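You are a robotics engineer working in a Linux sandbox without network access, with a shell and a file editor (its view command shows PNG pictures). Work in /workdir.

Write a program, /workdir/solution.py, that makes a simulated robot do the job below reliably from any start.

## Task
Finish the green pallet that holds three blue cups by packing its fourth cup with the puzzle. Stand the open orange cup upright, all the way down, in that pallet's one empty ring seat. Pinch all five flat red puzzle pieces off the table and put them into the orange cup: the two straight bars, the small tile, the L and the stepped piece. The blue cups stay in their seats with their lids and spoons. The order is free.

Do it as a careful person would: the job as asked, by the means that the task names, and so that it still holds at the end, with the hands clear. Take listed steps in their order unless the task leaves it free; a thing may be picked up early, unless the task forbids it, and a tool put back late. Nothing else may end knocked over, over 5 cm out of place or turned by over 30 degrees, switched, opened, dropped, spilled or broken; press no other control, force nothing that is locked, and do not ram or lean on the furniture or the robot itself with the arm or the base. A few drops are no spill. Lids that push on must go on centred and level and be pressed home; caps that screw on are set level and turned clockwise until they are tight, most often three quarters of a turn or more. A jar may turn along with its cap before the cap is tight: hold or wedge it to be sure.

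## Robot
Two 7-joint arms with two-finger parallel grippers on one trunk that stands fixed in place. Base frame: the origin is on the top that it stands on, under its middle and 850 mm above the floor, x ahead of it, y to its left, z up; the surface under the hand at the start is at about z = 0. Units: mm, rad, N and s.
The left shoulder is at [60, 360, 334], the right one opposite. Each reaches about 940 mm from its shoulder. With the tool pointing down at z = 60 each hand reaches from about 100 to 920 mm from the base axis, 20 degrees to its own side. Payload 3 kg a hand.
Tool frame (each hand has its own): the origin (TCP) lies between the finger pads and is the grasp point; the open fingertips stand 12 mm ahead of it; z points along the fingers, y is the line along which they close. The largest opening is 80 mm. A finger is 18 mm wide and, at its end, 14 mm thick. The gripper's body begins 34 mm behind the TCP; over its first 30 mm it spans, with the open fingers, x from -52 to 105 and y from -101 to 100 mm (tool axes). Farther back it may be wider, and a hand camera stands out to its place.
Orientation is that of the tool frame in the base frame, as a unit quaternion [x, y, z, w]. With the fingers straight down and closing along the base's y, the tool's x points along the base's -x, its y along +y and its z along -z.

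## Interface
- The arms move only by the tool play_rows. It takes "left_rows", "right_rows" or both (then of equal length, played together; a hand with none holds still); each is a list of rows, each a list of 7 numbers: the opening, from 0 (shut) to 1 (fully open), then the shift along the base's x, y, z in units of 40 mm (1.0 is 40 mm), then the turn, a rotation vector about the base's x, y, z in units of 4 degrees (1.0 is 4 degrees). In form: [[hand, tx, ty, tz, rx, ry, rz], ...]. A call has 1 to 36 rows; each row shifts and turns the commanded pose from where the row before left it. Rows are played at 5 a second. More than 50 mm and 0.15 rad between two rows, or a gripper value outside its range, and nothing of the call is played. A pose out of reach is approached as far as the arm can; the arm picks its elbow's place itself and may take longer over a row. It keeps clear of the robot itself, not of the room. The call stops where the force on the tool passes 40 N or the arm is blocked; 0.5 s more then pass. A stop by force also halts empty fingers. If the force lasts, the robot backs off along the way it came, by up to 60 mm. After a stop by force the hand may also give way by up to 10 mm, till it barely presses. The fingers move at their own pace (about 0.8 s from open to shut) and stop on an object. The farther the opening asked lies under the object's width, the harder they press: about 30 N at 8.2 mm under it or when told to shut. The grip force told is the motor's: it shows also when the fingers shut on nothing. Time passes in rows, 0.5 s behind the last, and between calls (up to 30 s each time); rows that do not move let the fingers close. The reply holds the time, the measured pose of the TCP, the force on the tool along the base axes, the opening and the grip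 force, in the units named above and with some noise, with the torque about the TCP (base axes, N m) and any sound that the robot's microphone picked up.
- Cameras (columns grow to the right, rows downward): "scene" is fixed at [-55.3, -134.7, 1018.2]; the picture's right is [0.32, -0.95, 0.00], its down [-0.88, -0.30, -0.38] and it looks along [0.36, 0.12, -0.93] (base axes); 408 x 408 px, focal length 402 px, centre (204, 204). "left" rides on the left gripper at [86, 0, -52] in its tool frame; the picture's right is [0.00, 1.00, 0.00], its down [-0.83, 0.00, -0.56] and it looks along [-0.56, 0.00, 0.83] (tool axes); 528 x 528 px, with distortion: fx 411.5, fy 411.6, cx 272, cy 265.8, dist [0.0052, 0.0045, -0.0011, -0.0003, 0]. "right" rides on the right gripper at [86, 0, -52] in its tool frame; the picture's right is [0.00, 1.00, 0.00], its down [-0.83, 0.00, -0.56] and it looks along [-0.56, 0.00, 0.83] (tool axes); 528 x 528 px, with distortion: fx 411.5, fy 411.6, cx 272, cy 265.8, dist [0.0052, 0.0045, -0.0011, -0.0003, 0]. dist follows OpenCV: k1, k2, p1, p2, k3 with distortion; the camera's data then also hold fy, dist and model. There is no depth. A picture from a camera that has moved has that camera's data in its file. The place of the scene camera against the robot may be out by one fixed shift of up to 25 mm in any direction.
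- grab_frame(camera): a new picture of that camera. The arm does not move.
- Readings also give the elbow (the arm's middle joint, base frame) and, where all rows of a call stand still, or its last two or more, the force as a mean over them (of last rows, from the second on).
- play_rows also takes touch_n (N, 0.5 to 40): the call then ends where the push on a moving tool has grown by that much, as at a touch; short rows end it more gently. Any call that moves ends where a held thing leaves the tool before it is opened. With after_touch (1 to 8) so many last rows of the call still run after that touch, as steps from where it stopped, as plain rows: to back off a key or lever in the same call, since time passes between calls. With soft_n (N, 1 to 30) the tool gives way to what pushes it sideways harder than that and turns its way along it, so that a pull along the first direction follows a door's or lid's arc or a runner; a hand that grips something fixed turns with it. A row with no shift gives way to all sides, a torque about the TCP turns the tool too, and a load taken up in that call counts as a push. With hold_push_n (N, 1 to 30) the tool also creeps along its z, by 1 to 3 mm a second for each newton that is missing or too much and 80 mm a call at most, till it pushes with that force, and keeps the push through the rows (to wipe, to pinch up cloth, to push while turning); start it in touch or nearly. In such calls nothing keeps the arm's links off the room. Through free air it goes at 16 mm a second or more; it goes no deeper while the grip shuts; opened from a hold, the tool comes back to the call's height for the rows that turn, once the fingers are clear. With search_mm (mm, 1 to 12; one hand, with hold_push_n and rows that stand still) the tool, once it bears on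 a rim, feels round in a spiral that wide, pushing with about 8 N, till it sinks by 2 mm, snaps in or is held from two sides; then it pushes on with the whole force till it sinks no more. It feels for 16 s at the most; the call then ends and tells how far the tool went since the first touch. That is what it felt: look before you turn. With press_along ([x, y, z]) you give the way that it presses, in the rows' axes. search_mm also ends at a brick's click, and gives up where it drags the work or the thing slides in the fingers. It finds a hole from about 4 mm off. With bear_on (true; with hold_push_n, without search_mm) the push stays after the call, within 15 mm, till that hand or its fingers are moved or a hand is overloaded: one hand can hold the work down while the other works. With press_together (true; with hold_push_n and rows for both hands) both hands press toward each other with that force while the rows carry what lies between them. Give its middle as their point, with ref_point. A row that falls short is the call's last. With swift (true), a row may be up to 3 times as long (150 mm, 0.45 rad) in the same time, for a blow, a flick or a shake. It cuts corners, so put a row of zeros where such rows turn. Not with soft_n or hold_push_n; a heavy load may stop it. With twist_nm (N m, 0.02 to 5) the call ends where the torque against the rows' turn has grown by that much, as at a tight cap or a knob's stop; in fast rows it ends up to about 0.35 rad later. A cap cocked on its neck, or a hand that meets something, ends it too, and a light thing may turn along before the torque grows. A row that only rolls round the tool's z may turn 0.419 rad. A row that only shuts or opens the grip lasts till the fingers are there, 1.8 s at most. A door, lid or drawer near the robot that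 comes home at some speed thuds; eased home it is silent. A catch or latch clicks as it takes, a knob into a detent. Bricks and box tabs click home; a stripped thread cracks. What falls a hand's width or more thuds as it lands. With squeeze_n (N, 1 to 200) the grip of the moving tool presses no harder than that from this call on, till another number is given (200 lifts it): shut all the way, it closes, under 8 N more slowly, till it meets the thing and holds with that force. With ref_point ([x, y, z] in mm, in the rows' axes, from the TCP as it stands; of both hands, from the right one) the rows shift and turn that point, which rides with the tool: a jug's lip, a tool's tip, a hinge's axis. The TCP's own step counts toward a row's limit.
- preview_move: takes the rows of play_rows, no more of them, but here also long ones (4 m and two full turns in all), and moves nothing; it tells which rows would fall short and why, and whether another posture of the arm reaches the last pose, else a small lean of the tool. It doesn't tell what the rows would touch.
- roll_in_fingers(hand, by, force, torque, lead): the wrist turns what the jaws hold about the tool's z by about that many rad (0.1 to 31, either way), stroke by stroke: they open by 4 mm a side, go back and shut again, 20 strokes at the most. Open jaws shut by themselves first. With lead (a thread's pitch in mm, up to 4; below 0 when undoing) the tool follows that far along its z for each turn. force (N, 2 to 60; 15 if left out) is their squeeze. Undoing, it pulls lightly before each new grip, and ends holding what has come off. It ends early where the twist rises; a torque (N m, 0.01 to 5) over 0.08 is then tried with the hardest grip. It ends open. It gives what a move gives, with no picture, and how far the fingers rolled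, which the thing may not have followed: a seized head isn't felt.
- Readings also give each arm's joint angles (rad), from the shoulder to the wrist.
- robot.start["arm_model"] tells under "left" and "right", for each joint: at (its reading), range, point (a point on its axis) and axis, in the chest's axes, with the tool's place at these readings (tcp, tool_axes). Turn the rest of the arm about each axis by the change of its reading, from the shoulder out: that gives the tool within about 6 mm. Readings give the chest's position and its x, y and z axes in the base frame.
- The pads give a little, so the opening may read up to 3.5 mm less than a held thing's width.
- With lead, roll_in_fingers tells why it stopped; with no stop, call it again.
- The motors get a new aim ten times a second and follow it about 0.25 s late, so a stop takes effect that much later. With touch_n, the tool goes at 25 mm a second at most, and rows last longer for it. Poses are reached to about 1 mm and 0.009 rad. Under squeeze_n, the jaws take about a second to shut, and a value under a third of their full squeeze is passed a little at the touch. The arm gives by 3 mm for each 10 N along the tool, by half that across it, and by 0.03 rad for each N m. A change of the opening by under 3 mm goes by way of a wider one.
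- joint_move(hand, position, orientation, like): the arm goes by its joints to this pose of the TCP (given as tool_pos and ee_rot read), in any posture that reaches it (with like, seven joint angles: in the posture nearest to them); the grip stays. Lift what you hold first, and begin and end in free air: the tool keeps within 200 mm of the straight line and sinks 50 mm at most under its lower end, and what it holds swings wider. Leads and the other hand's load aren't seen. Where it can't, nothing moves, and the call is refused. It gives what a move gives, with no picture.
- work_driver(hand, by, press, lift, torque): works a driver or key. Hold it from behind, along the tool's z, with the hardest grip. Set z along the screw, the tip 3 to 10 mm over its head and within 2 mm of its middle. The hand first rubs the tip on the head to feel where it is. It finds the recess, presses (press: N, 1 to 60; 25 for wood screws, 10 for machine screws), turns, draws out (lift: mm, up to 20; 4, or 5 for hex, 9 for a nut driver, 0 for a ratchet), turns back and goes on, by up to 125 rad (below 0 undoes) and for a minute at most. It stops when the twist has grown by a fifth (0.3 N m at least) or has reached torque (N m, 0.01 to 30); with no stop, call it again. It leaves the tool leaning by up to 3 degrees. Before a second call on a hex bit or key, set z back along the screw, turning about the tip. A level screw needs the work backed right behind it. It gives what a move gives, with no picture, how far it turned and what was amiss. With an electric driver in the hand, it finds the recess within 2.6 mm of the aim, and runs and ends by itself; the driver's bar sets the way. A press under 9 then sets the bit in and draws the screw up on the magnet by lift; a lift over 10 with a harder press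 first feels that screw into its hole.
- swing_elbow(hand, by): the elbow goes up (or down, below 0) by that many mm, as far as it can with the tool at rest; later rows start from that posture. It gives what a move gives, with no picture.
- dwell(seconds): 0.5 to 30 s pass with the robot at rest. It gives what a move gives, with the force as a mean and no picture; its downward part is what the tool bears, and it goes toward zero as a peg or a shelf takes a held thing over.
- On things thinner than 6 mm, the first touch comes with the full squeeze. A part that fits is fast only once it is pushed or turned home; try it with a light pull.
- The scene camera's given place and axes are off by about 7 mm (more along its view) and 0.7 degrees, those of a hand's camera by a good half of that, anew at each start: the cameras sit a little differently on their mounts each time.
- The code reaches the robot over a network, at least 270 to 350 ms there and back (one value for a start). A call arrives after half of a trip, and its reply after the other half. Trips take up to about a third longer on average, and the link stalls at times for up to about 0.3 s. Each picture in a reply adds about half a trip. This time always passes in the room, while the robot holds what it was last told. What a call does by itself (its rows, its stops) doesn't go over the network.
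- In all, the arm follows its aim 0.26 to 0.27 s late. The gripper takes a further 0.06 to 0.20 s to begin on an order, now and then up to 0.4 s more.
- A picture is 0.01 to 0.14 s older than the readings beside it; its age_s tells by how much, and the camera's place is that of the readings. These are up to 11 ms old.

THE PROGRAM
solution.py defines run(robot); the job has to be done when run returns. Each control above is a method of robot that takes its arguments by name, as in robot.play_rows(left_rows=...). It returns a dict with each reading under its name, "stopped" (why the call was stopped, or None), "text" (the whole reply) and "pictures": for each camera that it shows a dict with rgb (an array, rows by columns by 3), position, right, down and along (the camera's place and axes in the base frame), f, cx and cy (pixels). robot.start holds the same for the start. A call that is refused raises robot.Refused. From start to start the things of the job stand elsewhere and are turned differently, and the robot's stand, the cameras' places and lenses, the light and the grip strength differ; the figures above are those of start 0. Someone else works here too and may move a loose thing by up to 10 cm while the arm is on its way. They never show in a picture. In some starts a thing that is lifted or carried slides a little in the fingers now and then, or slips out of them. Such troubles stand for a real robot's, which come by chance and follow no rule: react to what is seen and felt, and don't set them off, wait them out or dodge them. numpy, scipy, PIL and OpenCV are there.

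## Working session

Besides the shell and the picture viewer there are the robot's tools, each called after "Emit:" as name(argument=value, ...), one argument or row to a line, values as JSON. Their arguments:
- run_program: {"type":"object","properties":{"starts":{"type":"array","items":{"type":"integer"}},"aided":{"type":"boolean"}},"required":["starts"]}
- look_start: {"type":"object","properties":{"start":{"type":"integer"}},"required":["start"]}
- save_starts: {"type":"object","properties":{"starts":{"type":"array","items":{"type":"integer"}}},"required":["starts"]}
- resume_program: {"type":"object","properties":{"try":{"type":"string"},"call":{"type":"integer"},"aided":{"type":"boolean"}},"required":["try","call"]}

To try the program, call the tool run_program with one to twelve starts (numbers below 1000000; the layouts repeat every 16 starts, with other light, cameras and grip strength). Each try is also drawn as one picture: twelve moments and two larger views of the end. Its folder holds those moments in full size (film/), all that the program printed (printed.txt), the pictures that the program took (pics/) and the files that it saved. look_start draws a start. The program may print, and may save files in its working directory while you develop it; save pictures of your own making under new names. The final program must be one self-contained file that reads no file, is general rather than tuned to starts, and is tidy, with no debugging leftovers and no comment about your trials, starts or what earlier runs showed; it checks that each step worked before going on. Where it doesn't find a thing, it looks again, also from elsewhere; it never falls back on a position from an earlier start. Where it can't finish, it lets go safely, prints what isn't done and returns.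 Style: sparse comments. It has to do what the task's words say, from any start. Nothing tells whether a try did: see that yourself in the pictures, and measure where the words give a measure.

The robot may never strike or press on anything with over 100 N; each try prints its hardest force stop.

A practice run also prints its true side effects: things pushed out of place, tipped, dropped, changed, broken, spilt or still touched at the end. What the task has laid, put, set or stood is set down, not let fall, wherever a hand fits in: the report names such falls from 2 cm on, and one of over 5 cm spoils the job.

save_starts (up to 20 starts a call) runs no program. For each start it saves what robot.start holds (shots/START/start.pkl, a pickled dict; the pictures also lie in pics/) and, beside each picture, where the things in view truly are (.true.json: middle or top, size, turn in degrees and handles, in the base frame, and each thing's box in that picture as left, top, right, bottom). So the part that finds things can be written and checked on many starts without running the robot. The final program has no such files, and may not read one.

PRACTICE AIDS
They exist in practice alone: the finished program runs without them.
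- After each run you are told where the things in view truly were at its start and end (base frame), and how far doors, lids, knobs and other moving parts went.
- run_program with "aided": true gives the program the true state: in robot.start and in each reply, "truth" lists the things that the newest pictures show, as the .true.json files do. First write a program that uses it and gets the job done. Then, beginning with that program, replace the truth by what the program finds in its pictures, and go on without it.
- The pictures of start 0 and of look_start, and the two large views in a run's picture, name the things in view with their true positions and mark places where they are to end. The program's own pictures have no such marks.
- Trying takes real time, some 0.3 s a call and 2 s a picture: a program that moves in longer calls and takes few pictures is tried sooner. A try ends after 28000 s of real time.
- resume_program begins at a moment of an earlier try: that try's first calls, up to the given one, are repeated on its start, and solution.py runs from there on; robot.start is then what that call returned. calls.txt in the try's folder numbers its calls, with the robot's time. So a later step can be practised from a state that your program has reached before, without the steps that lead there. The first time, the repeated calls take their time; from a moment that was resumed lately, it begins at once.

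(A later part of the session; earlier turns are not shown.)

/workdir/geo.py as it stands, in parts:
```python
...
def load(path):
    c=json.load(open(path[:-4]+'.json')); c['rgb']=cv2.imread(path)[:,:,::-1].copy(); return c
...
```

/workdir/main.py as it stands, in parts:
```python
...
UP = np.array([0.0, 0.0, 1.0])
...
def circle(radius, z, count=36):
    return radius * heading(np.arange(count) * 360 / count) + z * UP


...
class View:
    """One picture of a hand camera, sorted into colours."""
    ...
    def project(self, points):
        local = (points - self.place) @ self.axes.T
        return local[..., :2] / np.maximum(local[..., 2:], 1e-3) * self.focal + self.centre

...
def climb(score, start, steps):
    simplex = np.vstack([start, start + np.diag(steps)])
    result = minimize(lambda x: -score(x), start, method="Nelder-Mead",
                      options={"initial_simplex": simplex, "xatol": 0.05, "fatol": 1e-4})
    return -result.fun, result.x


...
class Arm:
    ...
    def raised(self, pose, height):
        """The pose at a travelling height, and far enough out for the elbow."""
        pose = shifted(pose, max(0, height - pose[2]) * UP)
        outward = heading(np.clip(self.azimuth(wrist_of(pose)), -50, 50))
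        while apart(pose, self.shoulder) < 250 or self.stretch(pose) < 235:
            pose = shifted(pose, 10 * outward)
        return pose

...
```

Emit:
run_program(
  starts=[0,1,2,3,4,5,7],
  aided=true,
)

```text
start 0: the program ran to its end; ended at 30 s after 68 calls; force stops 0; side effects: none; picture: runs/013_start0/film.png
truly, at the start (base frame, mm): cup middle [215.0, -57.0, 48.0], turned -48.0 degrees; loaded pallet front right seat top [239.0, 119.0, 27.0], turned -45.0 degrees; L-shaped puzzle piece middle [339.0, -80.0, 3.0], turned 62.0 degrees; stepped puzzle piece middle [397.0, -428.0, 3.0], turned -162.0 degrees; puzzle tile middle [378.0, -284.0, 3.0], turned -159.0 degrees; puzzle bar middle [497.0, -67.0, 3.0], turned -164.0 degrees; puzzle bar middle [562.0, -218.0, 3.0], turned -25.0 degrees; coffee spoon middle [367.0, 193.0, 92.0], turned -21.0 degrees; lid stopper middle [318.0, 183.0, 131.0], turned to 0.0 degrees (shut 0.0, open 80.0); cup lid middle [320.0, 204.0, 119.0], turned -9.0 degrees; cup middle [327.0, 199.0, 75.0], turned -9.0 degrees; cup pallet middle [569.0, -498.0, 25.0], turned -45.0 degrees; puzzle tile middle [336.0, -237.0, 3.0], turned -45.0 degrees; lid stopper middle [260.0, 275.0, 131.0], turned to 0.0 degrees (shut 0.0, open 80.0); cup lid middle [242.0, 275.0, 119.0], turned 119.0 degrees; cup lid middle [163.0, 191.0, 119.0], turned -174.0 degrees
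truly, at the end (base frame, mm): cup middle [215.0, -57.0, 48.0], turned -48.0 degrees; loaded pallet front right seat top [239.0, 119.0, 27.0], turned -45.0 degrees; L-shaped puzzle piece middle [339.0, -80.0, 3.0], turned 62.0 degrees; puzzle bar middle [497.0, -67.0, 3.0], turned -164.0 degrees; puzzle bar middle [562.0, -218.0, 3.0], turned -25.0 degrees; lid stopper middle [318.0, 183.0, 131.0], turned to 0.0 degrees (shut 0.0, open 80.0); coffee spoon middle [367.0, 193.0, 92.0], turned -21.0 degrees; cup lid middle [320.0, 204.0, 119.0], turned -9.0 degrees; cup middle [327.0, 199.0, 75.0], turned -9.0 degrees; cup lid middle [163.0, 191.0, 119.0], turned -174.0 degrees; lid stopper middle [157.0, 210.0, 131.0], turned to 0.0 degrees (shut 0.0, open 80.0); cup middle [155.0, 193.0, 75.0], turned -174.0 degrees; coffee spoon middle [115.0, 189.0, 92.0], turned 174.0 degrees; cup pallet middle [241.0, 197.0, 25.0], turned -45.0 degrees; lid stopper middle [260.0, 275.0, 131.0], turned to 0.0 degrees (shut 0.0, open 80.0); cup lid middle [242.0, 275.0, 119.0], turned 119.0 degrees
truly, parts that move: lid stopper turns from 0 (shut) to 80 (open) degrees: 0 at the start, 0 to 0 on the way, 0 at the end; lid stopper turns from 0 (shut) to 80 (open) degrees: 0 at the start, 0 to 0 on the way, 0 at the end; lid stopper turns from 0 (shut) to 80 (open) degrees: 0 at the start, 0 to 0 on the way, 0 at the end; lid stopper turns from 0 (shut) to 80 (open) degrees: 0 at the start, 0 to 0 on the way, 0 at the end
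/workdir/runs/013_start0 0

start 1: the program ran to its end; ended at 29 s after 67 calls; force stops 0; side effects: none; picture: runs/013_start1/film.png
truly, at the start (base frame, mm): cup middle [349.0, -34.0, 48.0], turned -4.0 degrees; loaded pallet front right seat top [453.0, 221.0, 27.0], turned -90.0 degrees; L-shaped puzzle piece middle [198.0, -124.0, 3.0], turned -86.0 degrees; stepped puzzle piece middle [248.0, -298.0, 3.0], turned -54.0 degrees; puzzle tile middle [540.0, -478.0, 3.0], turned 108.0 degrees; puzzle bar middle [573.0, -398.0, 3.0], turned -155.0 degrees; puzzle bar middle [445.0, -175.0, 3.0], turned 85.0 degrees; lid stopper middle [555.0, 211.0, 131.0], turned to 0.0 degrees (shut 0.0, open 80.0); coffee spoon middle [596.0, 183.0, 92.0], turned -66.0 degrees; cup lid middle [570.0, 224.0, 119.0], turned -54.0 degrees; cup middle [572.0, 215.0, 75.0], turned -54.0 degrees; suction tool middle [525.0, -608.0, 60.0], turned -152.0 degrees; lid stopper middle [578.0, 316.0, 131.0], turned to 0.0 degrees (shut 0.0, open 80.0); cup lid middle [450.0, 325.0, 119.0], turned 141.0 degrees; cup pallet middle [250.0, -605.0, 25.0], turned -90.0 degrees; puzzle tile middle [270.0, -99.0, 3.0], turned -90.0 degrees
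truly, at the end (base frame, mm): cup middle [349.0, -34.0, 48.0], turned -4.0 degrees; loaded pallet front right seat top [453.0, 221.0, 27.0], turned -90.0 degrees; L-shaped puzzle piece middle [198.0, -124.0, 3.0], turned -86.0 degrees; stepped puzzle piece middle [248.0, -298.0, 3.0], turned -54.0 degrees; puzzle tile middle [540.0, -478.0, 3.0], turned 108.0 degrees; puzzle bar middle [573.0, -398.0, 3.0], turned -155.0 degrees; puzzle bar middle [445.0, -175.0, 3.0], turned 85.0 degrees; puzzle tile middle [270.0, -99.0, 3.0], turned -90.0 degrees; lid stopper middle [555.0, 211.0, 131.0], turned to 0.0 degrees (shut 0.0, open 80.0); coffee spoon middle [596.0, 183.0, 92.0], turned -66.0 degrees; cup lid middle [570.0, 224.0, 119.0], turned -54.0 degrees; cup middle [572.0, 215.0, 75.0], turned -54.0 degrees
truly, parts that move: lid stopper turns from 0 (shut) to 80 (open) degrees: 0 at the start, 0 to 0 on the way, 0 at the end; lid stopper turns from 0 (shut) to 80 (open) degrees: 0 at the start, 0 to 0 on the way, 0 at the end; lid stopper turns from 0 (shut) to 80 (open) degrees: 0 at the start, 0 to 0 on the way, 0 at the end
/workdir/runs/013_start1 1

start 2: the program ran to its end; ended at 32 s after 62 calls; force stops 0; side effects: none; picture: runs/013_start2/film.png
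truly, at the start (base frame, mm): cup middle [411.0, -6.0, 48.0], turned -152.0 degrees; loaded pallet front right seat top [453.0, 234.0, 27.0], turned -90.0 degrees; L-shaped puzzle piece middle [376.0, -303.0, 3.0], turned 3.0 degrees; stepped puzzle piece middle [203.0, -235.0, 3.0], turned -72.0 degrees; puzzle tile middle [577.0, -353.0, 3.0], turned 100.0 degrees; puzzle bar middle [409.0, -185.0, 3.0], turned 133.0 degrees; puzzle bar middle [386.0, -420.0, 3.0], turned -36.0 degrees; coffee spoon middle [596.0, 196.0, 92.0], turned -66.0 degrees; lid stopper middle [555.0, 224.0, 131.0], turned to 0.0 degrees (shut 0.0, open 80.0); suction tool middle [525.0, -558.0, 60.0], turned -152.0 degrees; cup lid middle [570.0, 237.0, 119.0], turned -54.0 degrees; cup middle [572.0, 228.0, 75.0], turned -54.0 degrees; cup pallet middle [250.0, -555.0, 25.0], turned -90.0 degrees; cup lid middle [450.0, 338.0, 119.0], turned 141.0 degrees
truly, at the end (base frame, mm): cup middle [411.0, -6.0, 48.0], turned -152.0 degrees; loaded pallet front right seat top [453.0, 234.0, 27.0], turned -90.0 degrees; L-shaped puzzle piece middle [376.0, -303.0, 3.0], turned 3.0 degrees; stepped puzzle piece middle [203.0, -235.0, 3.0], turned -72.0 degrees; puzzle tile middle [577.0, -353.0, 3.0], turned 100.0 degrees; puzzle bar middle [409.0, -185.0, 3.0], turned 133.0 degrees; puzzle bar middle [386.0, -420.0, 3.0], turned -36.0 degrees; puzzle tile middle [270.0, -86.0, 3.0], turned -90.0 degrees; lid stopper middle [555.0, 224.0, 131.0], turned to 0.0 degrees (shut 0.0, open 80.0); coffee spoon middle [596.0, 196.0, 92.0], turned -66.0 degrees; cup lid middle [570.0, 237.0, 119.0], turned -54.0 degrees
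truly, parts that move: lid stopper turns from 0 (shut) to 80 (open) degrees: 0 at the start, 0 to 0 on the way, 0 at the end
/workdir/runs/013_start2 2

start 3: the program ran to its end; ended at 36 s after 68 calls; force stops 0; side effects: none; picture: runs/013_start3/film.png
truly, at the start (base frame, mm): cup middle [361.0, -57.0, 48.0], turned 176.0 degrees; loaded pallet front right seat top [421.0, 190.0, 27.0], turned -90.0 degrees; L-shaped puzzle piece middle [429.0, -175.0, 3.0], turned 5.0 degrees; stepped puzzle piece middle [567.0, -439.0, 3.0], turned -136.0 degrees; puzzle tile middle [389.0, -439.0, 3.0], turned -7.0 degrees; puzzle bar middle [464.0, -402.0, 3.0], turned 133.0 degrees; puzzle bar middle [367.0, -207.0, 3.0], turned -5.0 degrees; suction tool middle [524.0, -558.0, 60.0], turned -152.0 degrees; coffee spoon middle [564.0, 152.0, 92.0], turned -66.0 degrees; lid stopper middle [523.0, 179.0, 131.0], turned to 0.0 degrees (shut 0.0, open 80.0); cup lid middle [538.0, 193.0, 119.0], turned -54.0 degrees; cup middle [540.0, 184.0, 75.0], turned -54.0 degrees; lid stopper middle [546.0, 285.0, 131.0], turned to 0.0 degrees (shut 0.0, open 80.0); cup pallet middle [250.0, -555.0, 25.0], turned -90.0 degrees; cup lid middle [533.0, 298.0, 119.0], turned 74.0 degrees; cup middle [537.0, 305.0, 75.0], turned 74.0 degrees
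truly, at the end (base frame, mm): cup middle [361.0, -57.0, 48.0], turned 176.0 degrees; loaded pallet front right seat top [421.0, 190.0, 27.0], turned -90.0 degrees; L-shaped puzzle piece middle [429.0, -175.0, 3.0], turned 5.0 degrees; stepped puzzle piece middle [567.0, -439.0, 3.0], turned -136.0 degrees; puzzle tile middle [389.0, -439.0, 3.0], turned -7.0 degrees; puzzle bar middle [367.0, -207.0, 3.0], turned -5.0 degrees; puzzle tile middle [238.0, -130.0, 3.0], turned -90.0 degrees; lid stopper middle [523.0, 179.0, 131.0], turned to 0.0 degrees (shut 0.0, open 80.0); coffee spoon middle [564.0, 152.0, 92.0], turned -66.0 degrees; cup lid middle [538.0, 193.0, 119.0], turned -54.0 degrees; cup middle [540.0, 184.0, 75.0], turned -54.0 degrees; cup lid middle [419.0, 294.0, 119.0], turned 141.0 degrees
truly, parts that move: lid stopper turns from 0 (shut) to 80 (open) degrees: 0 at the start, 0 to 0 on the way, 0 at the end; lid stopper turns from 0 (shut) to 80 (open) degrees: 0 at the start, 0 to 0 on the way, 0 at the end; lid stopper turns from 0 (shut) to 80 (open) degrees: 0 at the start, 0 to 0 on the way, 0 at the end
/workdir/runs/013_start3 3

start 4: the program ran to its end; ended at 29 s after 68 calls; force stops 0; side effects: none; picture: runs/013_start4/film.png
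truly, at the start (base frame, mm): cup middle [440.0, -63.0, 48.0], turned -7.0 degrees; loaded pallet front right seat top [453.0, 86.0, 27.0], turned -90.0 degrees; L-shaped puzzle piece middle [261.0, -169.0, 3.0], turned -32.0 degrees; stepped puzzle piece middle [626.0, -584.0, 3.0], turned -177.0 degrees; puzzle tile middle [244.0, -458.0, 3.0], turned 41.0 degrees; puzzle bar middle [465.0, -547.0, 3.0], turned -165.0 degrees; puzzle bar middle [535.0, -541.0, 3.0], turned 70.0 degrees; lid stopper middle [555.0, 76.0, 131.0], turned to 0.0 degrees (shut 0.0, open 80.0); cup lid middle [570.0, 89.0, 119.0], turned -54.0 degrees; coffee spoon middle [596.0, 48.0, 92.0], turned -66.0 degrees; cup middle [572.0, 80.0, 75.0], turned -54.0 degrees; lid stopper middle [578.0, 181.0, 131.0], turned to 0.0 degrees (shut 0.0, open 80.0); cup lid middle [565.0, 194.0, 119.0], turned 74.0 degrees; cup middle [446.0, 198.0, 75.0], turned 141.0 degrees; cup pallet middle [510.0, 140.0, 25.0], turned -90.0 degrees; cup middle [569.0, 202.0, 75.0], turned 74.0 degrees
truly, at the end (base frame, mm): cup middle [440.0, -63.0, 48.0], turned -7.0 degrees; loaded pallet front right seat top [453.0, 86.0, 27.0], turned -90.0 degrees; L-shaped puzzle piece middle [261.0, -169.0, 3.0], turned -32.0 degrees; stepped puzzle piece middle [626.0, -584.0, 3.0], turned -177.0 degrees; puzzle tile middle [244.0, -458.0, 3.0], turned 41.0 degrees; puzzle bar middle [465.0, -547.0, 3.0], turned -165.0 degrees; puzzle bar middle [535.0, -541.0, 3.0], turned 70.0 degrees; lid stopper middle [555.0, 76.0, 131.0], turned to 0.0 degrees (shut 0.0, open 80.0); puzzle tile middle [270.0, -234.0, 3.0], turned -90.0 degrees; cup lid middle [570.0, 89.0, 119.0], turned -54.0 degrees; coffee spoon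 middle [596.0, 48.0, 92.0], turned -66.0 degrees; cup lid middle [450.0, 190.0, 119.0], turned 141.0 degrees; cup middle [572.0, 80.0, 75.0], turned -54.0 degrees; lid stopper middle [459.0, 209.0, 131.0], turned to 0.0 degrees (shut 0.0, open 80.0); coffee spoon middle [415.0, 223.0, 92.0], turned 129.0 degrees; cup middle [446.0, 198.0, 75.0], turned 141.0 degrees
truly, parts that move: lid stopper turns from 0 (shut) to 80 (open) degrees: 0 at the start, 0 to 0 on the way, 0 at the end; lid stopper turns from 0 (shut) to 80 (open) degrees: 0 at the start, 0 to 0 on the way, 0 at the end; lid stopper turns from 0 (shut) to 80 (open) degrees: 0 at the start, 0 to 0 on the way, 0 at the end
/workdir/runs/013_start4 4

start 5: the program ran to its end; ended at 33 s after 63 calls; force stops 0; side effects: none; picture: runs/013_start5/film.png
truly, at the start (base frame, mm): cup middle [310.0, -30.0, 48.0], turned -52.0 degrees; loaded pallet front right seat top [330.0, 190.0, 27.0], turned -90.0 degrees; L-shaped puzzle piece middle [195.0, -303.0, 3.0], turned 13.0 degrees; stepped puzzle piece middle [254.0, -134.0, 3.0], turned -53.0 degrees; puzzle tile middle [110.0, -195.0, 3.0], turned 175.0 degrees; puzzle bar middle [624.0, -163.0, 3.0], turned -114.0 degrees; puzzle bar middle [361.0, -306.0, 3.0], turned -106.0 degrees; lid stopper middle [455.0, 285.0, 131.0], turned to 0.0 degrees (shut 0.0, open 80.0); cup lid middle [442.0, 298.0, 119.0], turned 74.0 degrees; coffee spoon middle [457.0, 343.0, 92.0], turned 62.0 degrees; lid stopper middle [336.0, 313.0, 131.0], turned to 0.0 degrees (shut 0.0, open 80.0); cup lid middle [447.0, 193.0, 119.0], turned -54.0 degrees; lid stopper middle [432.0, 179.0, 131.0], turned to 0.0 degrees (shut 0.0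, open 80.0); cup lid middle [328.0, 294.0, 119.0], turned 141.0 degrees; cup middle [446.0, 305.0, 75.0], turned 74.0 degrees; coffee spoon middle [473.0, 152.0, 92.0], turned -66.0 degrees
truly, at the end (base frame, mm): cup middle [310.0, -30.0, 48.0], turned -52.0 degrees; loaded pallet front right seat top [330.0, 190.0, 27.0], turned -90.0 degrees; stepped puzzle piece middle [254.0, -134.0, 3.0], turned -53.0 degrees; puzzle tile middle [110.0, -195.0, 3.0], turned 175.0 degrees; puzzle bar middle [624.0, -163.0, 3.0], turned -114.0 degrees; coffee spoon middle [473.0, 152.0, 92.0], turned -66.0 degrees; lid stopper middle [432.0, 179.0, 131.0], turned to 0.0 degrees (shut 0.0, open 80.0); cup lid middle [447.0, 193.0, 119.0], turned -54.0 degrees; puzzle tile middle [146.0, -130.0, 3.0], turned -90.0 degrees; cup middle [449.0, 184.0, 75.0], turned -54.0 degrees; lid stopper middle [455.0, 285.0, 131.0], turned to 0.0 degrees (shut 0.0, open 80.0); cup lid middle [328.0, 294.0, 119.0], turned 141.0 degrees; cup pallet middle [387.0, 244.0, 25.0], turned -90.0 degrees; lid stopper middle [336.0, 313.0, 131.0], turned to 0.0 degrees (shut 0.0, open 80.0); cup lid middle [442.0, 298.0, 119.0], turned 74.0 degrees; coffee spoon middle [292.0, 327.0, 92.0], turned 129.0 degrees
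truly, parts that move: lid stopper turns from 0 (shut) to 80 (open) degrees: 0 at the start, 0 to 0 on the way, 0 at the end; lid stopper turns from 0 (shut) to 80 (open) degrees: 0 at the start, 0 to 0 on the way, 0 at the end; lid stopper turns from 0 (shut) to 80 (open) degrees: 0 at the start, 0 to 0 on the way, 0 at the end
/workdir/runs/013_start5 5

start 7: the program ran to its end; ended at 31 s after 65 calls; force stops 0; side effects: none; picture: runs/013_start7/film.png
truly, at the start (base frame, mm): cup middle [298.0, 26.0, 48.0], turned 72.0 degrees; loaded pallet front right seat top [453.0, 232.0, 27.0], turned -90.0 degrees; L-shaped puzzle piece middle [198.0, -333.0, 3.0], turned 30.0 degrees; stepped puzzle piece middle [566.0, -285.0, 3.0], turned -50.0 degrees; puzzle tile middle [316.0, -359.0, 3.0], turned 159.0 degrees; puzzle bar middle [564.0, -24.0, 3.0], turned 88.0 degrees; puzzle bar middle [486.0, -234.0, 3.0], turned -116.0 degrees; coffee spoon middle [596.0, 194.0, 92.0], turned -66.0 degrees; lid stopper middle [555.0, 222.0, 131.0], turned to 0.0 degrees (shut 0.0, open 80.0); cup lid middle [570.0, 235.0, 119.0], turned -54.0 degrees; suction tool middle [525.0, -558.0, 60.0], turned -152.0 degrees; lid stopper middle [578.0, 327.0, 131.0], turned to 0.0 degrees (shut 0.0, open 80.0); cup middle [572.0, 226.0, 75.0], turned -54.0 degrees; cup lid middle [565.0, 340.0, 119.0], turned 74.0 degrees; coffee spoon middle [580.0, 386.0, 92.0], turned 62.0 degrees; cup middle [569.0, 348.0, 75.0], turned 74.0 degrees
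truly, at the end (base frame, mm): cup middle [298.0, 26.0, 48.0], turned 72.0 degrees; loaded pallet front right seat top [453.0, 232.0, 27.0], turned -90.0 degrees; L-shaped puzzle piece middle [198.0, -333.0, 3.0], turned 30.0 degrees; stepped puzzle piece middle [566.0, -285.0, 3.0], turned -50.0 degrees; puzzle tile middle [316.0, -359.0, 3.0], turned 159.0 degrees; puzzle bar middle [564.0, -24.0, 3.0], turned 88.0 degrees; puzzle bar middle [486.0, -234.0, 3.0], turned -116.0 degrees; puzzle tile middle [270.0, -88.0, 3.0], turned -90.0 degrees; lid stopper middle [555.0, 222.0, 131.0], turned to 0.0 degrees (shut 0.0, open 80.0); coffee spoon middle [596.0, 194.0, 92.0], turned -66.0 degrees; cup lid middle [570.0, 235.0, 119.0], turned -54.0 degrees
truly, parts that move: lid stopper turns from 0 (shut) to 80 (open) degrees: 0 at the start, 0 to 0 on the way, 0 at the end; lid stopper turns from 0 (shut) to 80 (open) degrees: 0 at the start, 0 to 0 on the way, 0 at the end; lid stopper turns from 0 (shut) to 80 (open) degrees: 0 at the start, 0 to 0 on the way, 0 at the end
/workdir/runs/013_start7 7
```

```bash
cd /workdir && cat runs/013_start*/scan.txt > tmp/scan.txt; python3 - <<'E'
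import json,re,collections
D=collections.defaultdict(dict); why=collections.Counter()
for l in open('/workdir/tmp/scan.txt'):
    r,az,off,p,st,stretch,room,n,t=json.loads(l)
    if 'every row' in t: c='O'
    else:
        m=re.search(r'row ([\d, ]+) \(row \d+: ([^;]*);',t); rows=[int(x) for x in m.group(1).split(',')]
        c=('b' if 'body' in m.group(2) else 'j') if n in rows else 't'
        why[m.group(2)[:60]]+=1
        if 'no clear' not in t and c!='t': c=c.upper()
    D[(az,r)][(off,p)]=(c,st,room)
cols=[(o,p) for o in (-120,-90,-60,-30,0,30,60,90) for p in (20,35,48)]+[(o,-25) for o in (90,120,150,180,-150)]
print('          ',' '.join('%-3d'%o for o in (-120,-90,-60,-30,0,30,60,90)),'neg')
for k in sorted(D):
    s=''.join(D[k].get(c,('.',))[0]+(' ' if i%3==2 and i<24 else '') for i,c in enumerate(cols))
    s2=''.join((('+' if D[k][c][1]<=1.4 and D[k][c][2]>=2 else '-') if c in D[k] else '.')+(' ' if i%3==2 and i<24 else '') for i,c in enumerate(cols))
    print('%4d %4d '%k,s,'   ',s2)
print(why)
E
```

```text
           -120 -90 -60 -30 0   30  60  90  neg
 -70  110  ... ... .bb ..b ..b ..b .bb ... .....     ... ... .-- ..- ..- ..- .-- ... .....
 -70  135  ... ... .jb .jO .bO .bO .bb ... ..JBB     ... ... .-- .-+ .-+ .-+ .-- ... ..---
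 -70  165  ... .jb .OO tOO bOO JOO .OO .jb .tJBB     ... .-- .++ -++ -++ -++ .++ .-- .-++-
 -70  200  ..j .tO OOO OOO OOO OOO OOO .OO ttOOO     ..- .++ -++ +++ +++ +++ -++ .++ -+++-
 -20  110  ... ... .jb ..b ..b ..b .bb ... .....     ... ... .-- ..- ..- ..- .-- ... .....
 -20  135  ... ... .bb .bO .jO .bO .bb ... ..JBB     ... ... .-- .-+ .-+ .-+ .-- ... ..---
 -20  165  ... .jb .OO jOO bOO bOO .OO .bb .OOOB     ... .-- .++ -++ -++ -++ .++ .-- .-++-
 -20  200  ..j .OO OOO OOO OOO OOO OOO .tO tOOOO     ..- .++ -++ +++ +++ +++ -++ .++ -+++-
  25  110  ... ... .jb ..b ..b ..b .bb ... .....     ... ... .-- ..- ..- ..- .-- ... .....
  25  135  ... ... .bb .bO .jO .bO .bb ... ..jJj     ... ... .-- .-+ .-+ .-+ .-- ... ..---
  25  165  ... .jb .OO jOO bOO bOO .OO .bb .tOOJ     ... .-- .++ -++ -++ -++ .++ .-- .-++-
  25  200  ..j .bO OOO OOO OOO OOO OOO .bO jOOOO     ..- .++ -++ +++ +++ +++ -++ .++ -+++-
  65  110  ... ... .bb ..b ..b ..b .jb ... .....     ... ... .-- ..- ..- ..- .-- ... .....
  65  135  ... ... .bb .bO .bO .bO .bb ... ..jJj     ... ... .-- .-+ .-+ .-+ .-- ... ..---
  65  165  ... .bb .OO jOO bOO jOO .OB .bb .jOOJ     ... .-- .++ -++ -++ -++ .+- .-- .-++-
  65  200  ..j .bb OOO OOO OOO OOO OOb .bO jOOOO     ..- .++ -++ +++ +++ +++ -+- .+- -+++-
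  85  110  ... ... .bb ..b ..b ..b .jb ... .....     ... ... .-- ..- ..- ..- .-- ... .....
  85  135  ... ... .bb .bO .bO .bb .bb ... ..JJb     ... ... .-- .-+ .-- .-- .-- ... ..---
  85  165  ... .bb .OO jOO bOO jtb .bb .bb .bOOB     ... .-- .++ -++ -+- --- .+- .-- .-++-
  85  200  ..j .bO OOO OOO OO. O.. OB. .bO jOOOb     ..- .++ -++ +++ +-. +.. --. .-- -++--
 102  110  ... ... .bb ..b ..b ..b .jb ... .....     ... ... .-- ..- ..- ..- .-- ... .....
 102  135  ... ... .bb .bO .bb .bb .bb ... ..Jbb     ... ... .-- .-+ .-- .-+ .-- ... ..---
 102  165  ... .bb .OO jOB bB. jBB .bb .bb .bOOJ     ... .-- .++ --- --. --- .++ .-- .-++-
 102  200  ..j .bO OOb OO. O.. O.. OBb .jb jOO.B     ..- .++ --- +-. +.. +.. --- .++ ---.-
 120  110  ... ... .bb ..b ..b ..b .jj ... .....     ... ... .-- ..- ..- ..- .-- ... .....
 120  135  ... ... .bb .bB .bb .jb .jb ... ..jjj     ... ... .-- .-- .-+ .-+ .-- ... ..---
 120  165  ... .jb .bO jb. bbB jbB .bb .bj .jOBj     ... .-- .+- --. -+- -++ .++ .-- .-++-
 120  200  ..j .OO OO. Ob. OB. OBB bbb .jj jOBBB     ..- .-- --. +-. +-. +++ -++ .++ -----
Counter({"the arm would meet the robot's body": 181, 'joint 4 at its end (1 is at the shoulder)': 38, 'joint 1, 4 at its end (1 is at the shoulder)': 14, 'joint 2, 4 at its end (1 is at the shoulder)': 12, 'joint 4, 7 at its end (1 is at the shoulder)': 9, 'joint 1, 4, 7 at its end (1 is at the shoulder)': 1})
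```

```bash
cd /workdir
cat > tl.py <<'E'
import re,glob,cv2,numpy as np,time
exec(open('/workdir/main.py').read())
from geo import load
np.set_printoptions(precision=2,suppress=True,linewidth=200)
def run_views(run):
    """{call: (file, view, pose)} with the logged mount"""
    L=open(f'/workdir/runs/{run}/log.txt').read().split('\n')
    m=[l for l in L if 'fit_mount' in l]
    mount=np.array(re.search(r'-> \[([^\]]*)\]',m[0]).group(1).split(),float) if m else np.zeros(6)
    fs=[f for f in sorted(glob.glob(f'/workdir/runs/{run}/pics/*right.png')) if '/000_' not in f]
    out={};i=0;gap=80;pose=None
    for l in L:
        if 'play r' in l:
            gap=float(re.search(r'gap ([\d.\-]+)',l).group(1))
            g=re.findall(r'\[([-\d. ]+)\]',l); pose=np.array(g[0].split()+g[1].split(),float)
        if 'grab right' in l:
            out[int(l[1:4])]=(fs[i],gap,mount,pose); i+=1
    return out,L
def view(e): return View(load(e[0]),e[1],e[2])
E
cat > t4.py <<'E'
exec(open('tl.py').read())
def mask_of(v,foot,axes,p):
    r0,z0,r1,z1,rc=p
    m=np.zeros(v.seen.shape,np.uint8)
    def fill(pts,val):
        uv=np.rint(np.clip(v.project(foot+pts@axes.T),-2000,2000)*16).astype(np.int32)
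        cv2.fillConvexPoly(m,cv2.convexHull(uv),val,cv2.LINE_8,4)
    fill(np.vstack([circle(r0,z0),circle(r1,z1)]),1)
    if (v.place-foot)@axes[:,2]>z1: fill(np.vstack([circle(rc,z1),circle(41,93),circle(41,95)]),0)
    return m
D=[]
for s in (0,1,4,5,7,9,11,12,14,15):
    V,L=run_views(f'012_start{s}')
    rim=np.array(re.search(r'\[([^\]]*)\]\)',[l for l in L if l.startswith('[ 37') and 'fit_rim' in l][0][18:]).group(1).split(),float)
    for c in (32,37,40):
        v=view(V[c]); W=(2*v.layers['orange'].astype(np.float32)-1)*v.seen
        D.append((s,c,v,W,rim-95*UP,(v.layers['orange']&v.seen).sum()))
def sc(p,cs=(32,37)): return np.mean([W[mask_of(v,foot,np.eye(3),p)>0].sum()/n for s,c,v,W,foot,n in D if n>300 and c in cs])
p0=np.array([26,0,35.1,65,36.])
print(sc(p0),sc(p0,(40,))); print(climb(sc,p0,np.ones(5))); print(climb(lambda p:sc(p,(40,)),p0,np.ones(5)))
ims=[]
for s,c,v,W,foot,n in D[:6]+D[9:12]:
    m=mask_of(v,foot,np.eye(3),p0); o=v.layers['orange']
    im=np.dstack([m*255,(m&o)*255,o*255]).astype(np.uint8); ims.append(cv2.resize(im,(400,400)))
cv2.imwrite('tmp/a.png',np.vstack([np.hstack(ims[i:i+3]) for i in (0,3,6)]))
E
python3 t4.py
```

```text
0.13251030147120044 0.6373114627321246
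(np.float64(0.4808947773315186), array([23.51, -4.04, 25.32, 78.05, 43.26]))
(np.float64(0.6448271751340752), array([26.4 ,  0.41, 35.31, 65.39, 36.3 ]))
```

View /workdir/tmp/a.png

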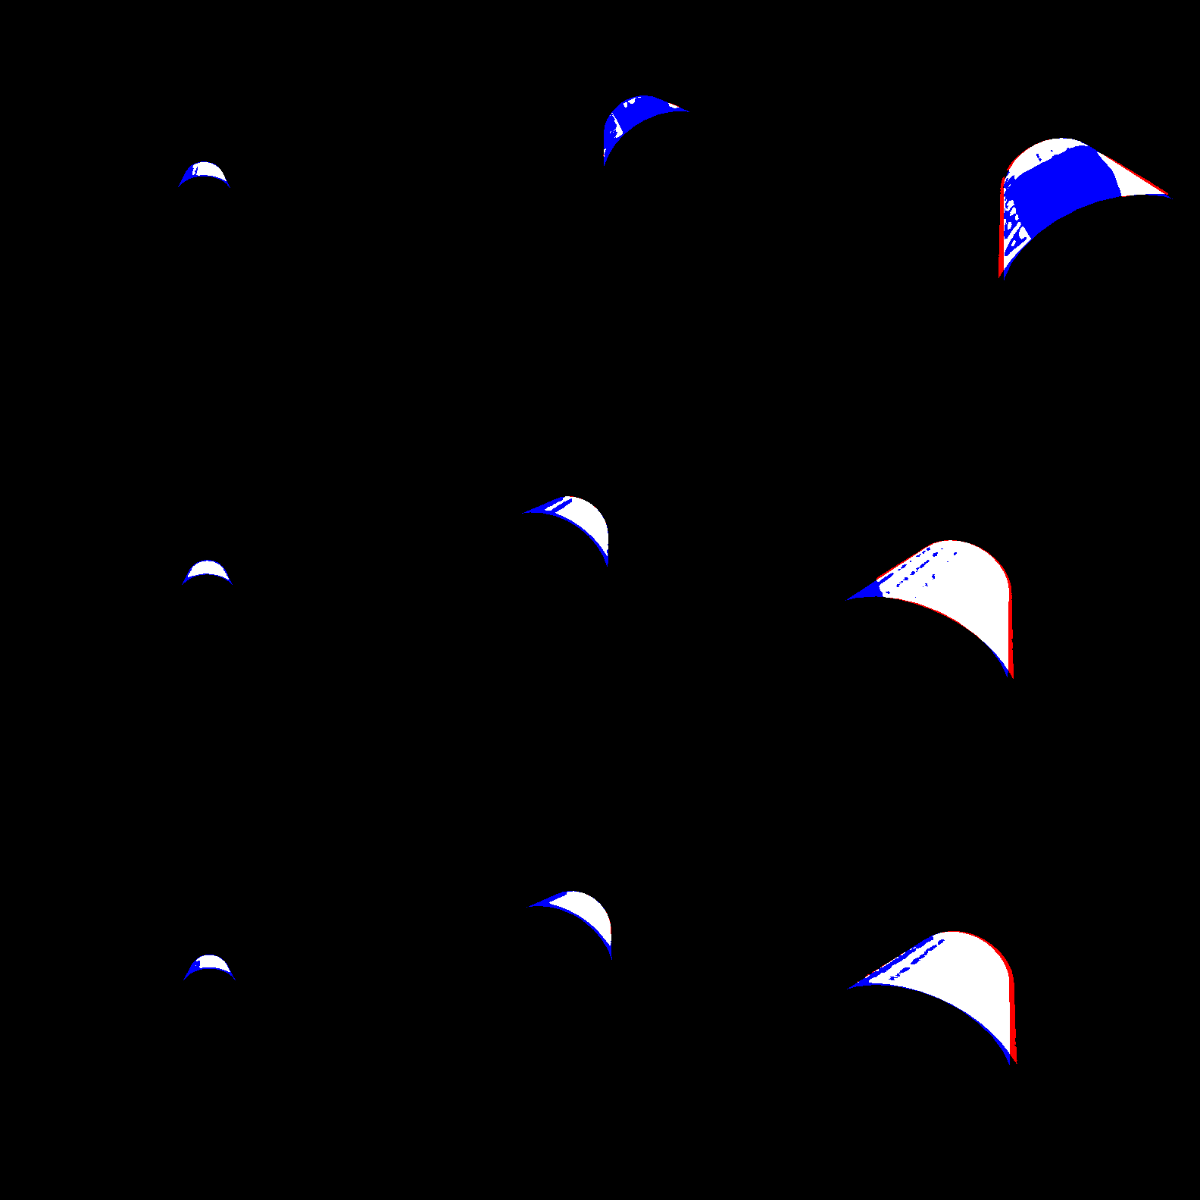

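```bash
cd /workdir && cat > t5.py <<'E'
exec(open('tl.py').read())
ims=[]
for s in (0,1,5,7,9,11,12,14,15):
    V,L=run_views(f'012_start{s}')
    im=cv2.imread(V[44 if 44 in V and s!=1 else 42][0])[60:460]; ims.append(cv2.resize(im,(462,350)))
cv2.imwrite('tmp/a.png',np.vstack([np.hstack(ims[i:i+3]) for i in (0,3,6)]))
E
python3 t5.py
```

```text
(no output)
```

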